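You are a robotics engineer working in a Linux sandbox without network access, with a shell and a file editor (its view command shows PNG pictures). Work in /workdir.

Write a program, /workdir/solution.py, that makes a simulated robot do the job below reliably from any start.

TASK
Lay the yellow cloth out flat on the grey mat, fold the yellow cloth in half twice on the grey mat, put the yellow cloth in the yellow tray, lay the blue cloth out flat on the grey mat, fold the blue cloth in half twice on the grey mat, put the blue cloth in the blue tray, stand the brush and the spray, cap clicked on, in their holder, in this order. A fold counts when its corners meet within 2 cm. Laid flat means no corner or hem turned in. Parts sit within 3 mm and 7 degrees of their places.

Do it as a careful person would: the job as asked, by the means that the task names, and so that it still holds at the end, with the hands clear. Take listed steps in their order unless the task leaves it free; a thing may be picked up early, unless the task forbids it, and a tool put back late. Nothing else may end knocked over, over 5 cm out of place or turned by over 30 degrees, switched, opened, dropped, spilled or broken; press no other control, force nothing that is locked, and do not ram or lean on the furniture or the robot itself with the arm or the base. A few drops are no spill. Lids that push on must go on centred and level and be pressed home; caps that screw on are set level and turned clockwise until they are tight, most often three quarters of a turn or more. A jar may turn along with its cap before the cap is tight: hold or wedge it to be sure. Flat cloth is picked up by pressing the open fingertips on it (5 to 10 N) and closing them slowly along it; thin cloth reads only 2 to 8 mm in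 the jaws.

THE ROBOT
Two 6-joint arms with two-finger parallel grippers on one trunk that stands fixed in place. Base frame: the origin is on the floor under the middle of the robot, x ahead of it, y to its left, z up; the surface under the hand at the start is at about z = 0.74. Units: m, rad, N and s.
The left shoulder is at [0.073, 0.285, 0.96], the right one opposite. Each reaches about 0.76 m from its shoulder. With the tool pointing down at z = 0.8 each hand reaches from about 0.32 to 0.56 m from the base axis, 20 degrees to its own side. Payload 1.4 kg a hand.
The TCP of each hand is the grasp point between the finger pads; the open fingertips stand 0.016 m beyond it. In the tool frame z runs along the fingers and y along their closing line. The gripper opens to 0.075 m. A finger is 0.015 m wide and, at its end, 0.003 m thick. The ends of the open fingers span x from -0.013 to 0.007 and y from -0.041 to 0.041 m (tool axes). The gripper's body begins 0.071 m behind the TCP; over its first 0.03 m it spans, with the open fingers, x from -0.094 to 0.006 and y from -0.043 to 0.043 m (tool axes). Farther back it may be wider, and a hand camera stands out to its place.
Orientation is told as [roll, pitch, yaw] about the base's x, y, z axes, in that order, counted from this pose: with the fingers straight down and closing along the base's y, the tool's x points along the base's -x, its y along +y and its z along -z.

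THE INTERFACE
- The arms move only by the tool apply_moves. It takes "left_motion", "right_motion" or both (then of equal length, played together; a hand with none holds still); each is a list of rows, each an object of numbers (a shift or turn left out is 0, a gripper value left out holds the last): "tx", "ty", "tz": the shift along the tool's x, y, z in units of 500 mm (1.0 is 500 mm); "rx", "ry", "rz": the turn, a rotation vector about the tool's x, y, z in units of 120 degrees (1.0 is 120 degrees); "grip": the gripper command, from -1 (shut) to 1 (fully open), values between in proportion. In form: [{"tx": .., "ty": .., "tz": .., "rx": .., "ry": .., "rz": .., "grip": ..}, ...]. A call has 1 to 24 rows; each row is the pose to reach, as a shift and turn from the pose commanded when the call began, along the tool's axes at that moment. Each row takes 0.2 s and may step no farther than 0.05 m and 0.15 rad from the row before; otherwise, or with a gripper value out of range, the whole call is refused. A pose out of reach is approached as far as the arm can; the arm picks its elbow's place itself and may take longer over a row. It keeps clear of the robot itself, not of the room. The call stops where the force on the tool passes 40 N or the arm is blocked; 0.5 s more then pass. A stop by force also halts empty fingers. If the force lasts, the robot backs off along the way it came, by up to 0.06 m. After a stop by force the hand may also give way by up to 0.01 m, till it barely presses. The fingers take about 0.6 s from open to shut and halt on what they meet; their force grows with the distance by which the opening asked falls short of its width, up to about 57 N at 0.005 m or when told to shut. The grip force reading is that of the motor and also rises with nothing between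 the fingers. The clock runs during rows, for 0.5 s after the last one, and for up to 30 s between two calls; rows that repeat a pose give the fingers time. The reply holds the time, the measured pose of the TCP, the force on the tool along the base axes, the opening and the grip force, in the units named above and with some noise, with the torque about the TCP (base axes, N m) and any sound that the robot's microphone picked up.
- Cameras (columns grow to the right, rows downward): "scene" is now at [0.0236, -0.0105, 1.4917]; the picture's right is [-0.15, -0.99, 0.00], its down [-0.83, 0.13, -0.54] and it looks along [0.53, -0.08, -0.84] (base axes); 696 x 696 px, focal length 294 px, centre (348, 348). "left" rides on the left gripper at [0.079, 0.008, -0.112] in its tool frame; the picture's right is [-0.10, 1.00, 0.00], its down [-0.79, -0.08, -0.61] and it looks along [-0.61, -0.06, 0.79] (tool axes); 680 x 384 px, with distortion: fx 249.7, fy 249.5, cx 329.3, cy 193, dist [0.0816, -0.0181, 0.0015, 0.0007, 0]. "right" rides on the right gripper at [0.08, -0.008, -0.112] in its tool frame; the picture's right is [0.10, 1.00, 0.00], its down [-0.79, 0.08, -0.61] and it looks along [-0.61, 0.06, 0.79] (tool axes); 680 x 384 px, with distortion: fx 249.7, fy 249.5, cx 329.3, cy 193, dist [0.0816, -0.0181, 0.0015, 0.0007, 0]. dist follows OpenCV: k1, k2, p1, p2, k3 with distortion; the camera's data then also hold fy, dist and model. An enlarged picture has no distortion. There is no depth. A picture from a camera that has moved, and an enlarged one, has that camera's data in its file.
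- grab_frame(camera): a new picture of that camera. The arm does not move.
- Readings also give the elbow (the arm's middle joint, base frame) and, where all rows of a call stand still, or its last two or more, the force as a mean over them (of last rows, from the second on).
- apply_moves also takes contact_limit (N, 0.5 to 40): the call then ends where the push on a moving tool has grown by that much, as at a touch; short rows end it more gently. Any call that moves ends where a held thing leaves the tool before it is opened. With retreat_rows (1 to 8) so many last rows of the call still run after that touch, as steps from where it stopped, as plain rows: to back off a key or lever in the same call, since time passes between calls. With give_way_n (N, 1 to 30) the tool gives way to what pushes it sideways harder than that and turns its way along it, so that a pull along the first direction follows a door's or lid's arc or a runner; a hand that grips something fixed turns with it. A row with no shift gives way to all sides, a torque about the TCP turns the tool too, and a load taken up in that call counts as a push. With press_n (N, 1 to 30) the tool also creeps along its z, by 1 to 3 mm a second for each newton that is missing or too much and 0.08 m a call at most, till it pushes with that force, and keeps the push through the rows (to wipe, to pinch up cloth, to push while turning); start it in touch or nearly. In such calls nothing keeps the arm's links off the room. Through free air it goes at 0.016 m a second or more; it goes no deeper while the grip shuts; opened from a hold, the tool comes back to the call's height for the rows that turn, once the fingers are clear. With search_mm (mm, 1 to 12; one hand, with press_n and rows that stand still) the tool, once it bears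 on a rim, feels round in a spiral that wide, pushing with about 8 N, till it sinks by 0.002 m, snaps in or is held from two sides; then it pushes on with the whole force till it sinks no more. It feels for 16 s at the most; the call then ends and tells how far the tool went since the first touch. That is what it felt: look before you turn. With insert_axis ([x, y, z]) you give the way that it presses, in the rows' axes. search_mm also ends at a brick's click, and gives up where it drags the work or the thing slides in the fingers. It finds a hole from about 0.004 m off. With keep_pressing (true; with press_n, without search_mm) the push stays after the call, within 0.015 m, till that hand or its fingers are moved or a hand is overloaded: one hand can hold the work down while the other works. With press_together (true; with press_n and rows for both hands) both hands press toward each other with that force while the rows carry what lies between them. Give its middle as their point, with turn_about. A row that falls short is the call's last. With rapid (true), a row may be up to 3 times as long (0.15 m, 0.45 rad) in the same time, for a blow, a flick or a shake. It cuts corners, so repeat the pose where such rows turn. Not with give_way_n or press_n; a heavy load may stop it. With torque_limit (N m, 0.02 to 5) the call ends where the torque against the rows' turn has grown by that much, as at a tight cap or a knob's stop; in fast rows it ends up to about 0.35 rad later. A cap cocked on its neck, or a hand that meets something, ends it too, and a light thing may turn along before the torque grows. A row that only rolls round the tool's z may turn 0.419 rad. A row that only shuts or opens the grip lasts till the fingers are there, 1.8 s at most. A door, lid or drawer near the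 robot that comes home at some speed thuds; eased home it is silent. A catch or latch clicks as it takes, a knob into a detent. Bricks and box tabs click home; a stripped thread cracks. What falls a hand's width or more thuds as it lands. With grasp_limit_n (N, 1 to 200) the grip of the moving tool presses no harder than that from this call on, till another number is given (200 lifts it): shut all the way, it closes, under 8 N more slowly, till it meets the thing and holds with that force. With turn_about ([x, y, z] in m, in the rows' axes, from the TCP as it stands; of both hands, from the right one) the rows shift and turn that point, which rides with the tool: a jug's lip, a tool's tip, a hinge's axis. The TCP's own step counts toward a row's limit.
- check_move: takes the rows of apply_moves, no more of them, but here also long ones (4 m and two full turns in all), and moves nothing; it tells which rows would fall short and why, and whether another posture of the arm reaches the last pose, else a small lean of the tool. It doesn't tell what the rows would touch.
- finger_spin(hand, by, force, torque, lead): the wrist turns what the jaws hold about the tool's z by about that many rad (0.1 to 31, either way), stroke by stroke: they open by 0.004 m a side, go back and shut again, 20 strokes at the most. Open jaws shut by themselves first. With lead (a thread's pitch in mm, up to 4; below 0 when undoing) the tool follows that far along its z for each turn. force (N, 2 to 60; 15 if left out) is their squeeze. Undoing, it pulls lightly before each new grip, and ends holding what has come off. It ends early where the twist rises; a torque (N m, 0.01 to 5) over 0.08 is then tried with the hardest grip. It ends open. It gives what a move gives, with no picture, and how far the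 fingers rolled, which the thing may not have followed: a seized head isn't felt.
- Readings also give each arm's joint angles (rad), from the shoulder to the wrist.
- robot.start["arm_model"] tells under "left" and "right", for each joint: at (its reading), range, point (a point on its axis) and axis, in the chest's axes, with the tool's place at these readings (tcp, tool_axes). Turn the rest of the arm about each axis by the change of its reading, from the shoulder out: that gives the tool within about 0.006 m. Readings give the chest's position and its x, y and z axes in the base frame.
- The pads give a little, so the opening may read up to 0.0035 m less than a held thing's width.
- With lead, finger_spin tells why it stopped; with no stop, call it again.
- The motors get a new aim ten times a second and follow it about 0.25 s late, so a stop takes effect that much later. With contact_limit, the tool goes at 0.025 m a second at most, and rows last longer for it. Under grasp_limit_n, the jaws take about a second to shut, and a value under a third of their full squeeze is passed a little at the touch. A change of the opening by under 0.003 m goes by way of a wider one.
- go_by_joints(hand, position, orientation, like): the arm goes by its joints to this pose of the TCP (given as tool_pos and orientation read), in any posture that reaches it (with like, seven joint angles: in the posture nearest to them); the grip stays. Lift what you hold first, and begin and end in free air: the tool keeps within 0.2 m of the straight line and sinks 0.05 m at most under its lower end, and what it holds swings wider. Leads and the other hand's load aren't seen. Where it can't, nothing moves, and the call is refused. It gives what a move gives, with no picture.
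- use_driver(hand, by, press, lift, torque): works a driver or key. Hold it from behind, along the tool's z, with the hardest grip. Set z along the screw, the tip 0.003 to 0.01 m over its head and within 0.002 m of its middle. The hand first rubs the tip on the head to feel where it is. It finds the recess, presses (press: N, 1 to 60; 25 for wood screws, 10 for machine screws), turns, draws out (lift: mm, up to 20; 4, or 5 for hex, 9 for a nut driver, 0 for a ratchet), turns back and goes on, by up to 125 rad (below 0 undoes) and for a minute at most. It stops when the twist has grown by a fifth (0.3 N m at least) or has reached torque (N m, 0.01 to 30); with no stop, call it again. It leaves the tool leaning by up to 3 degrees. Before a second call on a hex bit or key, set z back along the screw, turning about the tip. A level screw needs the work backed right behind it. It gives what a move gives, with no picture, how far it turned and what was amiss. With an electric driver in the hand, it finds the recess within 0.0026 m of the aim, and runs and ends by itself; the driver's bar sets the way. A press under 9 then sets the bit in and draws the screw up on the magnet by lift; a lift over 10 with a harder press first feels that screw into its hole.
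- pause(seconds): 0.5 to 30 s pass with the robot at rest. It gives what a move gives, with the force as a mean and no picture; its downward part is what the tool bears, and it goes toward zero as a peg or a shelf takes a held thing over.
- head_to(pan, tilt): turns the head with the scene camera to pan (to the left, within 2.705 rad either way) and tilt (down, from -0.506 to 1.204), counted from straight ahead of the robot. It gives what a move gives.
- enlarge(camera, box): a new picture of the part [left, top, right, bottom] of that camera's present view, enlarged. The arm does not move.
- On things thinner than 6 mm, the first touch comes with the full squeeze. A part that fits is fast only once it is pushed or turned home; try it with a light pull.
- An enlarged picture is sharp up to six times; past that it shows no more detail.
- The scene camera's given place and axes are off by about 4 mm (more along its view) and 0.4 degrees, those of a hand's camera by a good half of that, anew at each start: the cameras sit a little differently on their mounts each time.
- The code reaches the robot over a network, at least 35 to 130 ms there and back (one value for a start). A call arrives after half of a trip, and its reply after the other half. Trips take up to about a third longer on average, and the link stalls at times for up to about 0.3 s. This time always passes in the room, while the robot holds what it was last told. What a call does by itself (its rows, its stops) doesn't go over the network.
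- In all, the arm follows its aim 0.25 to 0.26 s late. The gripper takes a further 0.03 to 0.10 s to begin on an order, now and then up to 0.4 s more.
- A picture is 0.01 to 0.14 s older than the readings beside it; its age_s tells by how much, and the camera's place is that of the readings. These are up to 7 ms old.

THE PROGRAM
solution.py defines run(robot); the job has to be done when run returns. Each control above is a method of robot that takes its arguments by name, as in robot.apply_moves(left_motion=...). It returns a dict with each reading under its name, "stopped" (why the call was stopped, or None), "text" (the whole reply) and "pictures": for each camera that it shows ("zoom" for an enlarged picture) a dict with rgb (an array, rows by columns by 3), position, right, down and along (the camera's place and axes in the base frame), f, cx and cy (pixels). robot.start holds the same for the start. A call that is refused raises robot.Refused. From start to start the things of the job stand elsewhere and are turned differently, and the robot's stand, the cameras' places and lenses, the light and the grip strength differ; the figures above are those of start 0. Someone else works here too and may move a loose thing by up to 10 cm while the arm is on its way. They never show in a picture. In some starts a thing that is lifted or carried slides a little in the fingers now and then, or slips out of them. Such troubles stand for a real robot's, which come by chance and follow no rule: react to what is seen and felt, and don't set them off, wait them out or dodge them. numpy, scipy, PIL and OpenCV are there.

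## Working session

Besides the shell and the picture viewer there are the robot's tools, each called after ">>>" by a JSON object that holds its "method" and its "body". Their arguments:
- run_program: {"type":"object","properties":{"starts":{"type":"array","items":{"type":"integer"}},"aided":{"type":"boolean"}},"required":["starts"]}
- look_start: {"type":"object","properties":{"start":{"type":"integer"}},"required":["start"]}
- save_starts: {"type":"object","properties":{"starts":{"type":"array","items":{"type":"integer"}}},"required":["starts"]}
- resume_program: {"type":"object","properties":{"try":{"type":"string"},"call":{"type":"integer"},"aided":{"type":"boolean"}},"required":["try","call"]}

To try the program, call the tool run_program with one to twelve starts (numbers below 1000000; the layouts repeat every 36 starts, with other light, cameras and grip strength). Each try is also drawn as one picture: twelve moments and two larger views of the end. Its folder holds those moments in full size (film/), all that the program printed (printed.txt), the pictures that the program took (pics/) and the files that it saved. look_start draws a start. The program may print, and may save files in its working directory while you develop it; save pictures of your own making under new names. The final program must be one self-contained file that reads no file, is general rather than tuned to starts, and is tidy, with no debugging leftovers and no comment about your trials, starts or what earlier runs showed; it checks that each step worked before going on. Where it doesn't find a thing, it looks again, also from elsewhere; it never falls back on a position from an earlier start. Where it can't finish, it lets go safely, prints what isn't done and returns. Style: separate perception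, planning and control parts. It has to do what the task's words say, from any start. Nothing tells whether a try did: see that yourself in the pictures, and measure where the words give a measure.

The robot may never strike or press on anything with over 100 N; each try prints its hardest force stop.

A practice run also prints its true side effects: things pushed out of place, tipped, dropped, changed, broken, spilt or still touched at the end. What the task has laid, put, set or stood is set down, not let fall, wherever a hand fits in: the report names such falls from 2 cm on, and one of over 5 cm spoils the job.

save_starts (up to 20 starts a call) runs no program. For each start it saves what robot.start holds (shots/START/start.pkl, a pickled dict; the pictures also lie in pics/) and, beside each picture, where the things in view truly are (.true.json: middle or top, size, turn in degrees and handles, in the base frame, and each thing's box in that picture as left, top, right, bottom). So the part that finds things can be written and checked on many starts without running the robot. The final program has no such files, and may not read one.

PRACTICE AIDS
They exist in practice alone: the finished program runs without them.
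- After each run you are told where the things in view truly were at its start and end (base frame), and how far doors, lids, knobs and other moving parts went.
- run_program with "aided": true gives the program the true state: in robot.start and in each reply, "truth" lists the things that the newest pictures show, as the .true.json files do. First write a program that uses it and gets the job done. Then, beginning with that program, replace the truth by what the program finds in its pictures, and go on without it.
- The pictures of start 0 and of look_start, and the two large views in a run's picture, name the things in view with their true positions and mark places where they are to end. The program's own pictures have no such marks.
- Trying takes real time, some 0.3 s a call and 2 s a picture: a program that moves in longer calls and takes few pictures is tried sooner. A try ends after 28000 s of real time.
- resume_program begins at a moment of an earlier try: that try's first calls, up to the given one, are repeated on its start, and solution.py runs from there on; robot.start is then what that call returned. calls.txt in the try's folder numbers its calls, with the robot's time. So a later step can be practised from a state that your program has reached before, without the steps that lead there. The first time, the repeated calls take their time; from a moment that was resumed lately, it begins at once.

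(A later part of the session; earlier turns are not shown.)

```bash
cd /workdir && cat src/70_clothhands.py
```

```text
# ----------------------------------------------------------------------------
# Control: pinching, carrying and smoothing cloth
# ----------------------------------------------------------------------------

class ClothHands(Hands):
    """Carries out the plans for a cloth. Each ends with the hands parked, and tells whether the cloth was handled."""

    EMPTY = 0.0005  # the most that jaws read which have shut on nothing
    SMOOTHING, PINCHING = 4.0, 7.0  # how hard the fingertips press
    SHUT, OPEN = np.linspace(1, 0, 10)[1:], np.linspace(0, 1, 9)[1:]
    SWEEP, TOP = 0.014, 0.02
    SQUEEZE = 50.0

    def __init__(self, motion, cameras, room, colour, undisturbed):
        super().__init__(motion, cameras, room)
        self.colour, self.undisturbed = colour, undisturbed

    def reach(self, pinches, share=1.0):
        """Whether the hands have got above these pinches, so far open, with the cloth still lying as it was seen."""
        return self.approach({hand: pinch.pose(0.04, share * pinch.opening) for hand, pinch in pinches.items()},
                             {hand: share * pinch.opening for hand, pinch in pinches.items()}) and self.undisturbed()

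    def land(self, poses, force):
        above = {hand: pose.moved(0.008 * UP) for hand, pose in poses.items()}
        self.motion.move(by_hand([above]), speed=0.15)
        self.motion.settle(above, reach=0.002, turn=0.008, tries=2)
        leads = self.motion.press(poses, force)
        DBG(' landed', force, STATE(self.motion, poses), 'miss', [((self.motion.pose(h).tip - p.tip)[:2] * 1e3).round(1).tolist() for h, p in poses.items()])
        return leads

    def pressed_pose(self, hand, pose, lead):
        return self.motion.arms[hand].reading_for(pose).led(lead)

    def stroke(self, pinches, leads, floor, shares):
        """Take the pressed jaws through these shares of their opening. The hand trembles, so that the rows keep their pace."""
        step, rows = shares[1] - shares[0], {hand: [] for hand in pinches}
        for (hand, pinch), (k, share) in itertools.product(pinches.items(), enumerate(shares)):
            pose = self.pressed_pose(hand, pinch.pose(floor, pinch.opening * np.clip(share + step / 2, 0, 1)), leads[hand])
            shift = 0.001 * (k % 2) * along(pinch.yaw) - np.sign(step) * min(0.007, 0.0035 * (k + 1)) * pinch.drift
            rows[hand].append((pose.moved(np.r_[shift, 0.0]), pinch.opening * share))
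        self.motion.play(rows, persist=True, grasp_limit_n=FREE_GRIP)

    def holds(self, hand):
        return self.motion.width(hand) > self.EMPTY

    def squeeze(self, hands):
        """Tighten jaws that have halted on a loose pleat."""
        loose = [hand for hand in hands if self.motion.squeeze(hand) < 0.7 * self.SQUEEZE and self.holds(hand)]
        if loose:
            self.motion.grip(dict.fromkeys(loose, 0.0), grasp_limit_n=self.SQUEEZE)
            DBG(' squeezed', STATE(self.motion, hands))

    def pinch(self, pinches, floor=0.001):
        """Whether each hand has got hold of the cloth. One that has not smooths it out again, and tries harder and wider."""
        missed, leads = pinches, {}
        force = self.SMOOTHING if any(pinch.opening == SKIM_OPENING for pinch in pinches.values()) else self.PINCHING
        for more, least in ((0.0, 0.037), (3.0, NARROW_OPENING), (8.0, NARROW_OPENING)):
            leads.update(self.land({hand: pinch.pose(floor) for hand, pinch in missed.items()}, force + more))
            SNAP(self, missed, 'landed')
            self.stroke(missed, leads, floor, self.SHUT)
            DBG(' closed', STATE(self.motion, missed))
            self.squeeze(missed)
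            SNAP(self, missed, 'closed')
            missed = {hand: replace(pinch, opening=max(pinch.opening, least)) for hand, pinch in missed.items() if not self.holds(hand)}
            if not missed:
                return True
            self.stroke(missed if more < 8.0 else pinches, leads, floor, self.OPEN)
        return False

    def carry(self, way, speed):
        self.motion.move(by_hand(way), speed=speed, persist=True)
        DBG(' carried', STATE(self.motion, way[0]))

    def gap(self):
        return norm(self.motion.pose("left").tip - self.motion.pose("right").tip)

    def let_go(self, poses, opening):
        self.motion.settle(poses, reach=0.004, turn=0.05, tries=1)
        SNAP(self, poses, 'down')
        self.motion.grip(dict.fromkeys(poses, opening))

    def spread(self, pinches, onward):
        """Set the held hem down, sweeping back so that it points outward, and open the jaws along the table."""
        motion, ahead, back = self.motion, np.r_[onward, 0.0], self.SWEEP + 0.009
        down = {hand: pinch.pose(0.001, 0.0).moved(-back * ahead) for hand, pinch in pinches.items()}
        top = {hand: pose.moved(self.TOP * UP + self.SWEEP * ahead) for hand, pose in down.items()}
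        self.carry([{hand: pose.moved(0.006 * UP) for hand, pose in top.items()}], 0.12)
        motion.settle(top, reach=0.003, turn=0.015, tries=2)
        SNAP(self, pinches, 'top')
        low = {hand: pose.moved(0.004 * UP) for hand, pose in down.items()}
        motion.move({hand: [pose.moved(-0.006 * ahead)] for hand, pose in low.items()}, speed=0.05, persist=True,
                    leads={hand: Pose(motion.lead(hand).p * UP, motion.lead(hand).R) for hand in pinches})
        motion.settle(low, reach=0.005, turn=0.012, tries=1)
        leads = {hand: Pose(lead.p + ahead * (0.005 - lead.p @ ahead), lead.R)
                 for hand, lead in motion.press(down, self.SMOOTHING).items()}
        DBG(' pressed', STATE(motion, pinches))
        SNAP(self, pinches, 'pressed')
        motion.play({hand: [(self.pressed_pose(hand, pinch.pose(0.001, pinch.opening * np.clip((k - 1) / 8, 0, 1)), leads[hand])
                             .moved(-back * ahead * max(0.0, 1 - (k + 1) / 4)), pinch.opening * np.clip((k - 2) / 8, 0, 1))
                            for k in range(11)] for hand, pinch in pinches.items()}, persist=True)
        DBG(' spread', STATE(motion, pinches), [round(1e3 * (p.pose(0.001).tip - motion.pose(h).tip) @ ahead) for h, p in pinches.items()])
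        SNAP(self, pinches, 'spread')

    def taut_gap(self, plan):
        """Take the hands apart till the cloth holds them back. Returns the gap between them."""
        gap = plan.grasp.gap
        while gap < min(plan.grasp.widest, self.gap()) and all(map(self.holds, HANDS)):
            way = plain_way_down(self.room, plan, gap + 3 * TAUT)
            if not way:
                break
            self.carry(way[:1], 0.15)
            gap += 2 * TAUT
        return min(gap + 0.004, self.gap() - 0.002)

    def hang(self, plan):
        held = self.reach(plan.pinches) and self.pinch(plan.pinches)
        if held:
            self.carry(plan.way, 0.18)
            gaps = np.linspace(self.taut_gap(plan), plan.grasp.gap, 3)
            DBG(' gap', gaps.round(3))
            AIR(self)
            way, pinches = next(filter(None, (plan_laying(self.room, plan, gap) for gap in gaps)))
            self.carry(way, 0.16)
            if pinches:
                self.spread(pinches, plan.onward)
            else:
                self.let_go(way[-1], 0.025)
        self.park(plan.pinches, 0.05)
        return held

    def wipe(self, pinches, floor=0.001):
        """Set the shut fingertips on the cloth and open them along it."""
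        reached = self.reach(pinches, 0.0)
        if reached:
            leads = self.land({hand: pinch.pose(floor, 0.0) for hand, pinch in pinches.items()}, self.SMOOTHING)
            SNAP(self, pinches, 'unwiped')
            self.stroke(pinches, leads, floor, self.OPEN)
            DBG(' wiped', STATE(self.motion, pinches), [p.place.round(3) for p in pinches.values()])
            SNAP(self, pinches, 'wiped')
        self.park(pinches, 0.05)
        return reached

    def unsnag(self, hand):
        """Strip the cloth off a fingertip of a parked hand, if it has caught on one."""
        other, = set(HANDS) - {hand}
        for _ in range(5):
            if not hangs_from(self.cameras.whole(hand), self.colour, self.motion.pose(hand).tip):
                return
            DBG(' SNAGGED', hand)
            plan = self.room.plan(plan_unsnag, hand)
            if plan:
                self.carry(plan.way, 0.15)
                if self.approach({other: plan.pinches[other].pose(0.05)}, {other: 0.02}):
                    self.land({other: plan.pinches[other].pose(0.001)}, 2 * self.PINCHING)
                SNAP(self, HANDS, 'unsnag')
                self.carry([{hand: plan.pinches[hand].pose(0.17).moved(np.r_[0.03 * plan.onward, 0.0])}], 0.1)
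                SNAP(self, HANDS, 'unsnag')
                self.park(HANDS, 0.05)
        raise Failed(f"the {self.colour} cloth is caught on the {hand} hand")

    def drag(self, plan, speed=0.15, floor=0.001):
        held = self.reach(plan.pinches) and self.pinch(plan.pinches, floor)
        if held:
            self.carry(plan.way, speed)
            self.let_go(plan.way[-1], 0.025)
        self.park(plan.pinches, 0.05)
        return held

    def fold(self, plan, floor=0.001):
        held = self.reach(plan.pinches) and self.pinch(plan.pinches, floor)
        if held:
            *down, clear, beyond = plan.way
            self.carry(down, 0.11)
            self.let_go(down[-1], 0.018)
            self.carry([clear], 0.06)
            self.motion.settle(clear, reach=0.003, turn=0.05, tries=1)
            self.carry([beyond], 0.06)
            SNAP(self, plan.pinches, 'free')
        self.park(plan.pinches, 0.05)
        return held

    def push(self, poses, shifts):
        """Press the fingertips on the cloth at these poses, take them on by these shifts, and lift them."""
        motion, rows, count = self.motion, {}, 4 + int(max(map(norm, shifts.values())) / 0.008)
        self.land(poses, self.SMOOTHING)
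        SNAP(self, poses, 'unpushed')
        for hand, pose in poses.items():
            arm, shift, start = motion.arms[hand], np.r_[shifts[hand], 0.0], motion.command[hand]
            end = arm.overcoming(arm.reading_for(pose), arm.reading_for(pose.moved(shift)))
            end = end.led(arm.give(pose, self.SMOOTHING * (0.8 * unit(shift) - 1.5 * UP))) if shift.any() else start
            rows[hand] = [(start.towards(end, min(1.0, (k + 1) / count)), motion.opening[hand]) for k in range(count + 1)]
        motion.play(rows, persist=True)
        DBG(' slid', STATE(motion, poses), [((motion.pose(h).tip - p.tip)[:2] * 1e3).round().tolist() for h, p in poses.items()], [(d * 1e3).round().tolist() for d in shifts.values()])
        SNAP(self, poses, 'pushed')
        motion.move({hand: [motion.pose(hand).moved(0.012 * UP)] for hand in poses}, speed=0.1, persist=True)

    def slide(self, plan):
        reached = self.reach(plan.pinches)
        if reached:
            self.push({hand: pinch.pose(0.001) for hand, pinch in plan.pinches.items()}, plan.shifts)
        self.park(plan.pinches, 0.04)
        return reached
```

```bash
cd /workdir && cat src/30_cloth.py
```

```text
# ----------------------------------------------------------------------------
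# Perception: trays and cloths
# ----------------------------------------------------------------------------

COLOURS = {"yellow": (24, 122), "blue": (106, 95)}  # hue, least saturation
TRAY_HALF, TRAY_RIM, TRAY_FLOOR = 0.088, 0.02, 0.004
CLOTH_SIDE, CLOTH_HEIGHT = 0.25, 0.002
SPREAD_AREA, LAYERED_AREA = 0.044, 0.038  # a smaller cloth has no two free corners to count on
BULGE = 0.004  # by which a well-folded cloth looks larger than it is
SCATTER = 0.02  # the most by which the corners of a fold may lie apart
SHARP = 0.25  # the least squareness of a free corner


def colour_mask(view, colour):
    hue, least = COLOURS[colour]
    hsv = cv2.cvtColor(cv2.GaussianBlur(view.rgb, (0, 0), 0.7), cv2.COLOR_RGB2HSV).astype(np.float32)
    return ((abs(wrap(hsv[..., 0] - hue, 180)) < 11) & (hsv[..., 1] > least) & (hsv[..., 2] > 25)).astype(np.uint8)


def hull_mask(view, points):
    hull = cv2.convexHull(np.round(view.project(points) * 8).astype(np.int32))
    return cv2.fillConvexPoly(np.zeros(view.rgb.shape[:2], np.uint8), hull, 1, shift=3)


def tray_box(tray, margin=0.0):
    return [at(place, height) for place in tray.place(SQUARE * (TRAY_HALF + margin)) for height in (0.0, TRAY_RIM)]


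def find_tray(view, colour):
    """The square of this colour that has a tray's size, or None."""
    mask = colour_mask(view, colour).astype(np.float32)
    grid = Grid(view.on_level(np.array(mask.shape[::-1]) / 2), 0.45, 0.003)
    top = view.sample(mask, grid.points(TRAY_RIM / 2))
    size, best = int(2 * TRAY_HALF / grid.step), (0.0, None)
    for yaw in np.radians(np.arange(-45, 45, 5)):
        turn = cv2.getRotationMatrix2D(tuple((np.array(top.shape) - 1) / 2), -np.degrees(yaw), 1.0)
        upright = cv2.warpAffine(top, turn, top.shape)
        inside, near, far = (cv2.blur(upright, (n, n)) * n * n for n in (size - 2, size + 4, size + 10))
        score = 3 * inside / (size - 2) ** 2 - 2 - (far - near) / (12 * size + 84)
        row, column = np.unravel_index(score.argmax(), score.shape)
        pixel = cv2.invertAffineTransform(turn) @ [column, row, 1]
        best = max(best, (score.max(), Square(grid.place(pixel), yaw)), key=lambda pair: pair[0])
    return refine_tray(view, mask, best[1]) if best[0] > 0.35 else None


def tray_is_at(view, colour, tray):
    return colour_mask(view, colour)[hull_mask(view, tray_box(tray, -0.003)) > 0].mean() > 0.95


def refine_tray(view, mask, tray):
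    """Fit the tray's silhouette to the mask's border."""
    inner = cv2.distanceTransform(mask.astype(np.uint8), cv2.DIST_L2, 5)
    distance = cv2.distanceTransform(1 - mask.astype(np.uint8), cv2.DIST_L2, 5) - inner
    shares = np.linspace(0.12, 0.88, 15)[:, None]

    def gaps(x):
        square, points = Square(x[:2], x[2]), []
        corners = square.place(SQUARE * TRAY_HALF)
        for a, b in zip(corners, np.roll(corners, -1, 0)):
            faces_camera = left_of(b - a) @ (view.pose.p[:2] - a) < 0
            points += [at(place, 0.002 if faces_camera else TRAY_RIM) for place in a + shares * (b - a)]
        return ndimage.map_coordinates(distance, view.project(points).T[::-1], order=1, mode="nearest")

    x = least_squares(gaps, [*tray.middle, tray.yaw], loss="cauchy", f_scale=2.0, x_scale=[0.01, 0.01, 0.1]).x
    return Square(x[:2], x[2])


def resampled(loop, step=0.001):
    closed = np.vstack([loop, loop[:1]])
    length = np.r_[0, np.cumsum(np.linalg.norm(np.diff(closed, axis=0), axis=1))]
    marks = np.arange(0, length[-1], step)
    return np.stack([np.interp(marks, length, closed[:, k]) for k in (0, 1)], 1)


def signed_area(loop):
    return 0.5 * float(np.sum(loop[:, 0] * np.roll(loop[:, 1], -1) - loop[:, 1] * np.roll(loop[:, 0], -1)))


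@dataclass
class Corner:
    """A sharp turn of a cloth's outline, which runs counterclockwise."""
    place: np.ndarray
    index: int
    edges: np.ndarray  # directions of the outline's two arms: the one before, the one after
    angle: float
    square: float  # near 1 for a sharp right angle
    quality: float  # near 1 if it also lies flat and single

    @property
    def inward(self):
        return unit(self.edges.sum(0))


@dataclass
class Hem:
    """A stretch of the outline that may be a hem between two corners."""
    ends: np.ndarray
    ways: np.ndarray  # its direction from each end
    length: float
    score: float  # above 0 for a likely one


class Cloth:
    """A cloth as one picture shows it, laid onto the table's plane."""

    def __init__(self, view, mask, hidden, height):
        self.view, self.mask, self.height = view, mask, height
        contour = max(cv2.findContours(mask, cv2.RETR_EXTERNAL, cv2.CHAIN_APPROX_NONE)[0], key=len)[:, 0]
        contour = ndimage.gaussian_filter1d(contour.astype(float), 1.0, axis=0, mode="wrap")
        outline = resampled(view.on_level(contour, height)[:, :2])
        self.outline = outline if signed_area(outline) > 0 else outline[::-1]
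        self.area = signed_area(self.outline)
        self.grid = Grid((outline.min(0) + outline.max(0)) / 2, np.ptp(outline, axis=0) / 2 + 0.02, 0.001)
        self.filled = cv2.fillPoly(np.zeros(self.grid.shape, np.uint8),
                                   [np.round(self.grid.pixel(outline)).astype(np.int32)], 1)
        self.depth = cv2.distanceTransform(self.filled, cv2.DIST_L2, 5) * self.grid.step
        self.middle = self.grid.place(np.argwhere(self.filled).mean(0)[::-1])
        self.top = view.sample(view.rgb, self.grid.points(height))
        self.creases = self._creases()
        pixels = np.round(view.project([at(place, height) for place in self.outline])).astype(int)
        pixels = np.clip(pixels, 0, np.array(mask.shape[::-1]) - 1)
        self.cut = cv2.dilate(hidden, np.ones((9, 9), np.uint8))[pixels[:, 1], pixels[:, 0]] > 0
        self.corners = self._corners()

    def _creases(self):
        """The steepness of the shading within the outline, in shares of the brightness per millimetre."""
        inside = (self.depth > 0.0025).astype(np.float32)
        light = np.log(self.top.max(-1).astype(np.float32) + 5)
        smooth = cv2.GaussianBlur(light * inside, (0, 0), 1.5) / (cv2.GaussianBlur(inside, (0, 0), 1.5) + 1e-6)
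        return np.hypot(*np.gradient(smooth)) * inside

    def stretch(self, index, first, last):
        return self.outline[np.arange(index + first, index + last, np.sign(last - first)) % len(self.outline)]

    def _angles(self, span):
        before, after = (np.roll(self.outline, k, 0) - self.outline for k in (span, -span))
        return (np.arctan2(*before.T[::-1]) - np.arctan2(*after.T[::-1])) % (2 * np.pi)

    def _corners(self):
        sharp, wide = self._angles(9), self._angles(30)
        turn = sharp + self._angles(18)
        peaks = (turn == ndimage.minimum_filter1d(turn, 21, mode="wrap")) & (np.minimum(sharp, wide + 0.2) < 2.5)
        corners = []
        for index in np.nonzero(peaks & ~ndimage.maximum_filter1d(self.cut, 21, mode="wrap"))[0]:
            arms = [self.stretch(index, 3 * way, 22 * way) for way in (-1, 1)]
            edges = np.array([unit(arm[-7:].mean(0) - arm[:7].mean(0)) for arm in arms])
            angle = (heading(edges[0]) - heading(edges[1])) % (2 * np.pi)
            place = self.outline[index]
            if 0.5 < angle < 2.4:
                normals = np.array([left_of(edge) for edge in edges])
                meeting = np.linalg.solve(normals, [n @ arm.mean(0) for n, arm in zip(normals, arms)])
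                place = meeting if norm(meeting - place) < 0.005 else place
            shape = np.array([(sharp[index] - 1.68) / 0.3, (angle - np.pi / 2) / 0.25, (wide[index] - np.pi / 2) / 0.35])
            near = (np.linalg.norm(self.grid.points()[..., :2] - place, axis=-1) < 0.04) & (self.depth > 0.003)
            creased = np.percentile(self.creases[near], 92) if near.any() else 1.0
            square = float(np.exp(-shape @ shape / 4))
            corners.append(Corner(place, int(index), edges, angle, square, square / (1 + (creased / 0.03) ** 2)))
        return corners

    def hems(self):
        """Stretches between two corners, scored by how long, straight and smooth they are."""
        hems = []
        for a, b in itertools.permutations([corner for corner in self.corners if corner.angle < 2.6], 2):
            count, chord, line = (b.index - a.index) % len(self.outline), norm(b.place - a.place), unit(b.place - a.place)
            if not 0.12 < chord < CLOTH_SIDE + 0.018 or not 100 < count < 330:
                continue
            points = self.stretch(a.index, 0, count)
            insets = (points - a.place) @ left_of(line)
            band = points[count // 8:-count // 8:2, None] + np.outer([0.004, 0.008, 0.014, 0.022], left_of(line))
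            rough = np.minimum(self.grid.look_up(self.creases, band), 0.05).mean()
            length = min(CLOTH_SIDE, chord + 0.6 * (count / 1000 - chord) * (insets.min() > -0.015))
            ends = sum(0.6 * c.square + 0.3 * c.quality - 0.5 * max(0.0, c.angle - 1.9) for c in (a, b))
            score = 8 * (length - CLOTH_SIDE) + 25 * insets.min() - 6 * insets.max() - 50 * rough + ends
            ways = np.array([unit(points[55] - points[8]), unit(points[-55] - points[-8])])
            hems.append(Hem(np.array([a.place, b.place]), ways, length, float(score)))
        return hems

    def places(self, inset):
        """All places that lie so far within the outline."""
        return self.grid.place(np.argwhere(self.depth > inset)[:, ::-1])

    def core(self, inset):
        """The corners of what lies so far within the outline."""
        places = (1000 * self.places(inset)).astype(np.float32)
        return cv2.approxPolyDP(cv2.convexHull(places), 4, True)[:, 0].astype(float) / 1000 if len(places) else []

    def pleat_share(self, start, end):
        """How far along this side of the cloth, as a share, its shading is the roughest."""
        shares, inward = np.linspace(0.08, 0.92, 40), left_of(unit(end - start))
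        inward = inward * np.sign(inward @ (self.middle - start))
        places = start + shares[:, None, None] * (end - start) + np.array([0.02, 0.04, 0.06, 0.08])[:, None] * inward
        weights = self.grid.look_up(self.creases, places).mean(1) ** 2 + 1e-9
        return float(weights @ shares / weights.sum())

    def halfway(self, start, end):
        """The middle of a side, counting the length that a ripple takes up."""
        hidden = max(0.0, CLOTH_SIDE + 0.004 - norm(end - start))
        return (start + end) / 2 + unit(end - start) * hidden / 2 * np.clip((self.pleat_share(start, end) - 0.5) / 0.15, -1, 1)

    def tip(self, place):
        """The sharp, free corner at this place, or None."""
        tips = [corner for corner in self.corners if norm(corner.place - place) < 0.016 and corner.square > SHARP]
        return max(tips, key=lambda corner: corner.square, default=None)


class Quad:
    """Four straight hems fitted to a cloth's outline, counterclockwise."""

    def __init__(self, cloth):
        outline = cloth.outline
        corners = cv2.boxPoints(cv2.minAreaRect(outline.astype(np.float32))).astype(float)
        corners = corners if signed_area(corners) > 0 else corners[::-1]
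        for _ in range(3):
            shares, insets = self._measure(corners, outline)
            lines = []
            for k, start in enumerate(corners):
                mine = (abs(insets).argmin(0) == k) & (abs(shares[k] - 0.5) < 0.4)
                points = outline[mine] if mine.sum() > 10 else np.array([start, corners[(k + 1) % 4]])
                line = cv2.fitLine((1000 * points).astype(np.float32), cv2.DIST_HUBER, 0, 0.01, 0.01).ravel()
                lines.append([*left_of(line[:2]), left_of(line[:2]) @ line[2:] / 1000])
            pairs = np.stack([np.roll(lines, 1, 0), lines], 1)
            if abs(np.linalg.det(pairs[..., :2])).min() < 0.5:
                break
            corners = np.linalg.solve(pairs[..., :2], pairs[..., 2:])[..., 0]
        shares, insets = self._measure(corners, outline)
        self.corners, self.middle = corners, corners.mean(0)
        self.lengths = np.linalg.norm(np.roll(corners, -1, 0) - corners, axis=1)
        self.midpoints = (np.roll(corners, -1, 0) + corners) / 2
        self.corner_gaps = np.maximum(np.linalg.norm(outline[:, None] - corners, axis=-1).min(0), 0.0)
        self.hem_gaps = np.array([np.max(abs(insets[k]), initial=0.0,
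                                         where=(abs(insets).argmin(0) == k) & (abs(shares[k] - 0.5) < 0.4))
                                  for k in range(4)])

    @staticmethod
    def _measure(corners, points):
        """For each hem and point: how far along the hem it lies, as a share, and how far inside."""
        hems = np.roll(corners, -1, 0) - corners
        offsets = points - corners[:, None]
        lengths = np.linalg.norm(hems, axis=1, keepdims=True) + 1e-9
        return ((offsets * hems[:, None]).sum(-1) / lengths ** 2,
                (offsets * (hems[:, ::-1] * [-1, 1])[:, None]).sum(-1) / lengths)

    def inward(self, k):
        return unit(unit(self.corners[k - 1] - self.corners[k]) + unit(self.corners[(k + 1) % 4] - self.corners[k]))

    def hem(self, k, cloth):
        """This side as a hem, between the cloth's nearest points to its corners."""
        corners = np.roll(self.corners, -k, 0)[:2]
        way = unit(corners[1] - corners[0])
        ends = cloth.outline[np.linalg.norm(cloth.outline[:, None] - corners, axis=-1).argmin(0)]
        flaw = self.corner_gaps[k] + self.corner_gaps[(k + 1) % 4] + self.hem_gaps[k]
        return Hem(ends, np.array([way, -way]), min(CLOTH_SIDE, self.lengths[k]), -12 * flaw + 8 * min(0.0, self.lengths[k] - CLOTH_SIDE))

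    def facing(self, way):
        """The number of the hem that lies farthest this way."""
        return int(np.argmax([left_of(unit(self.corners[k] - self.corners[(k + 1) % 4])) @ way for k in range(4)]))


def is_spread(cloth, quad):
    """Whether the cloth lies single and four-sided, though it may be pleated or have a tip turned in."""
    return cloth.area > SPREAD_AREA and quad.hem_gaps.max() < 0.022 and 0.17 < quad.lengths.min() and quad.lengths.max() < 0.29


def has_full_size(cloth, quad):
    """Whether its hems are straight and of their whole length, whatever the tips are like."""
    ends = np.array([cloth.tip(corner).place if cloth.tip(corner) else corner for corner in quad.corners])
    sides = np.linalg.norm(ends - np.roll(ends, 1, 0), axis=1) - CLOTH_SIDE
    return sides.min() > -0.011 and sides.max() < 0.014 and cloth.area > 0.0605 and quad.hem_gaps.max() < 0.009


def is_halved(quad, spine):
    """Whether the outline is so near to half the cloth's, with its fold this way, that the corners meet in pairs."""
    sides = np.roll(quad.lengths, -quad.facing(spine)) - [CLOTH_SIDE, CLOTH_SIDE / 2] * 2
    scatter = np.hypot(2 * (sides[1::2].max() - BULGE / 2), max(0.0, sides[2] - 2 * BULGE))
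    return sides.min() > -0.016 and scatter < SCATTER and quad.corner_gaps.max() < 0.016 and quad.hem_gaps.max() < 0.014


def is_quartered(quad, spine, crease):
    """Whether the outline is so near to a quarter of the cloth's, with its folds these ways, that all corners meet."""
    hems, tails = quad.lengths[[quad.facing(-spine), quad.facing(-crease)]] - CLOTH_SIDE / 2 - BULGE
    scatter = np.hypot(2 * max(0.0, hems), max(0.0, tails))
    return (0.113 < quad.lengths.min() and quad.lengths.max() < 0.15 and scatter < SCATTER and quad.hem_gaps.max() < 0.011
            and quad.corner_gaps.max() < 0.02 and quad.corner_gaps[np.argmin(quad.corners @ (spine + crease))] < 0.012)


def is_stowed(cloth, tray):
    """Whether the cloth lies within the tray, neither bunched up nor come apart."""
    hull = cv2.convexHull(cloth.outline.astype(np.float32))
    return (abs(tray.offset(cloth.outline)).max() < TRAY_HALF + 0.03 and 0.012 < cv2.contourArea(hull) < 0.022
            and cv2.minEnclosingCircle(hull)[1] < 0.11)


def contact(cloth, tray):
    """The middle of where the cloth lies against the tray's rim or over it; None if it does not."""
    touching = abs(tray.offset(cloth.outline)).max(1) < TRAY_HALF + 0.012
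    return cloth.outline[touching].mean(0) if touching.sum() > 8 else None


def overhang(mat, places):
    """How far these places reach beyond the mat."""
    return float(abs(mat.offset(places)).max() - MAT_HALF)


def find_cloth(view, colour, tray=None):
    """The largest patch of this colour outside its tray, or None."""
    hidden = np.zeros(view.rgb.shape[:2], np.uint8)
    hidden[[0, -1]] = hidden[:, [0, -1]] = 1
    if tray is not None:
        hidden |= hull_mask(view, tray_box(tray, 0.004))
    mask = cv2.morphologyEx(colour_mask(view, colour) & (1 - hidden), cv2.MORPH_OPEN, np.ones((2, 2), np.uint8))
    return largest_patch(view, np.maximum(mask, np.roll(mask, -1, (0, 1))) & colour_mask(view, colour) & (1 - hidden), hidden, CLOTH_HEIGHT)


def find_stowed_cloth(empty, view, colour):
    """The cloth in its tray, which is paler than the tray in a like picture of it empty; or None."""
    before, now = (np.ptp(np.log(cv2.GaussianBlur(picture.rgb, (0, 0), 1.5) + 8.0), axis=-1) for picture in (empty, view))
    mask = colour_mask(view, colour) & ((before - now > 0.025) | (colour_mask(empty, colour) == 0))
    for operation, size in ((cv2.MORPH_OPEN, 3), (cv2.MORPH_CLOSE, 9), (cv2.MORPH_OPEN, 7)):
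        mask = cv2.morphologyEx(mask, operation, np.ones((size, size), np.uint8))
    return largest_patch(view, mask, np.zeros_like(mask), 2 * TRAY_FLOOR)


def largest_patch(view, mask, hidden, height):
    count, labels, stats, _ = cv2.connectedComponentsWithStats(mask)
    if count < 2 or stats[1:, cv2.CC_STAT_AREA].max() < 600:
        return None
    return Cloth(view, (labels == 1 + stats[1:, cv2.CC_STAT_AREA].argmax()).astype(np.uint8), hidden, height)


def hangs_from(view, colour, tip):
    """Whether a hand's camera shows the cloth reaching up to the fingertips."""
    count, labels, stats, _ = cv2.connectedComponentsWithStats(colour_mask(view, colour))
    column, row = np.round(view.project([tip])[0]).astype(int)
    return any(stats[label, cv2.CC_STAT_AREA] > 1500 for label in set(labels[row - 15:row + 15, column - 75:column + 75].ravel()) - {0})


def has_moved(before, now, colour):
    """Whether the later of two like pictures shows this colour where the earlier one does not."""
    new = colour_mask(now, colour) > cv2.dilate(colour_mask(before, colour), np.ones((7, 7), np.uint8))
    return cv2.morphologyEx(new.astype(np.uint8), cv2.MORPH_OPEN, np.ones((3, 3), np.uint8)).sum() > 200
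```

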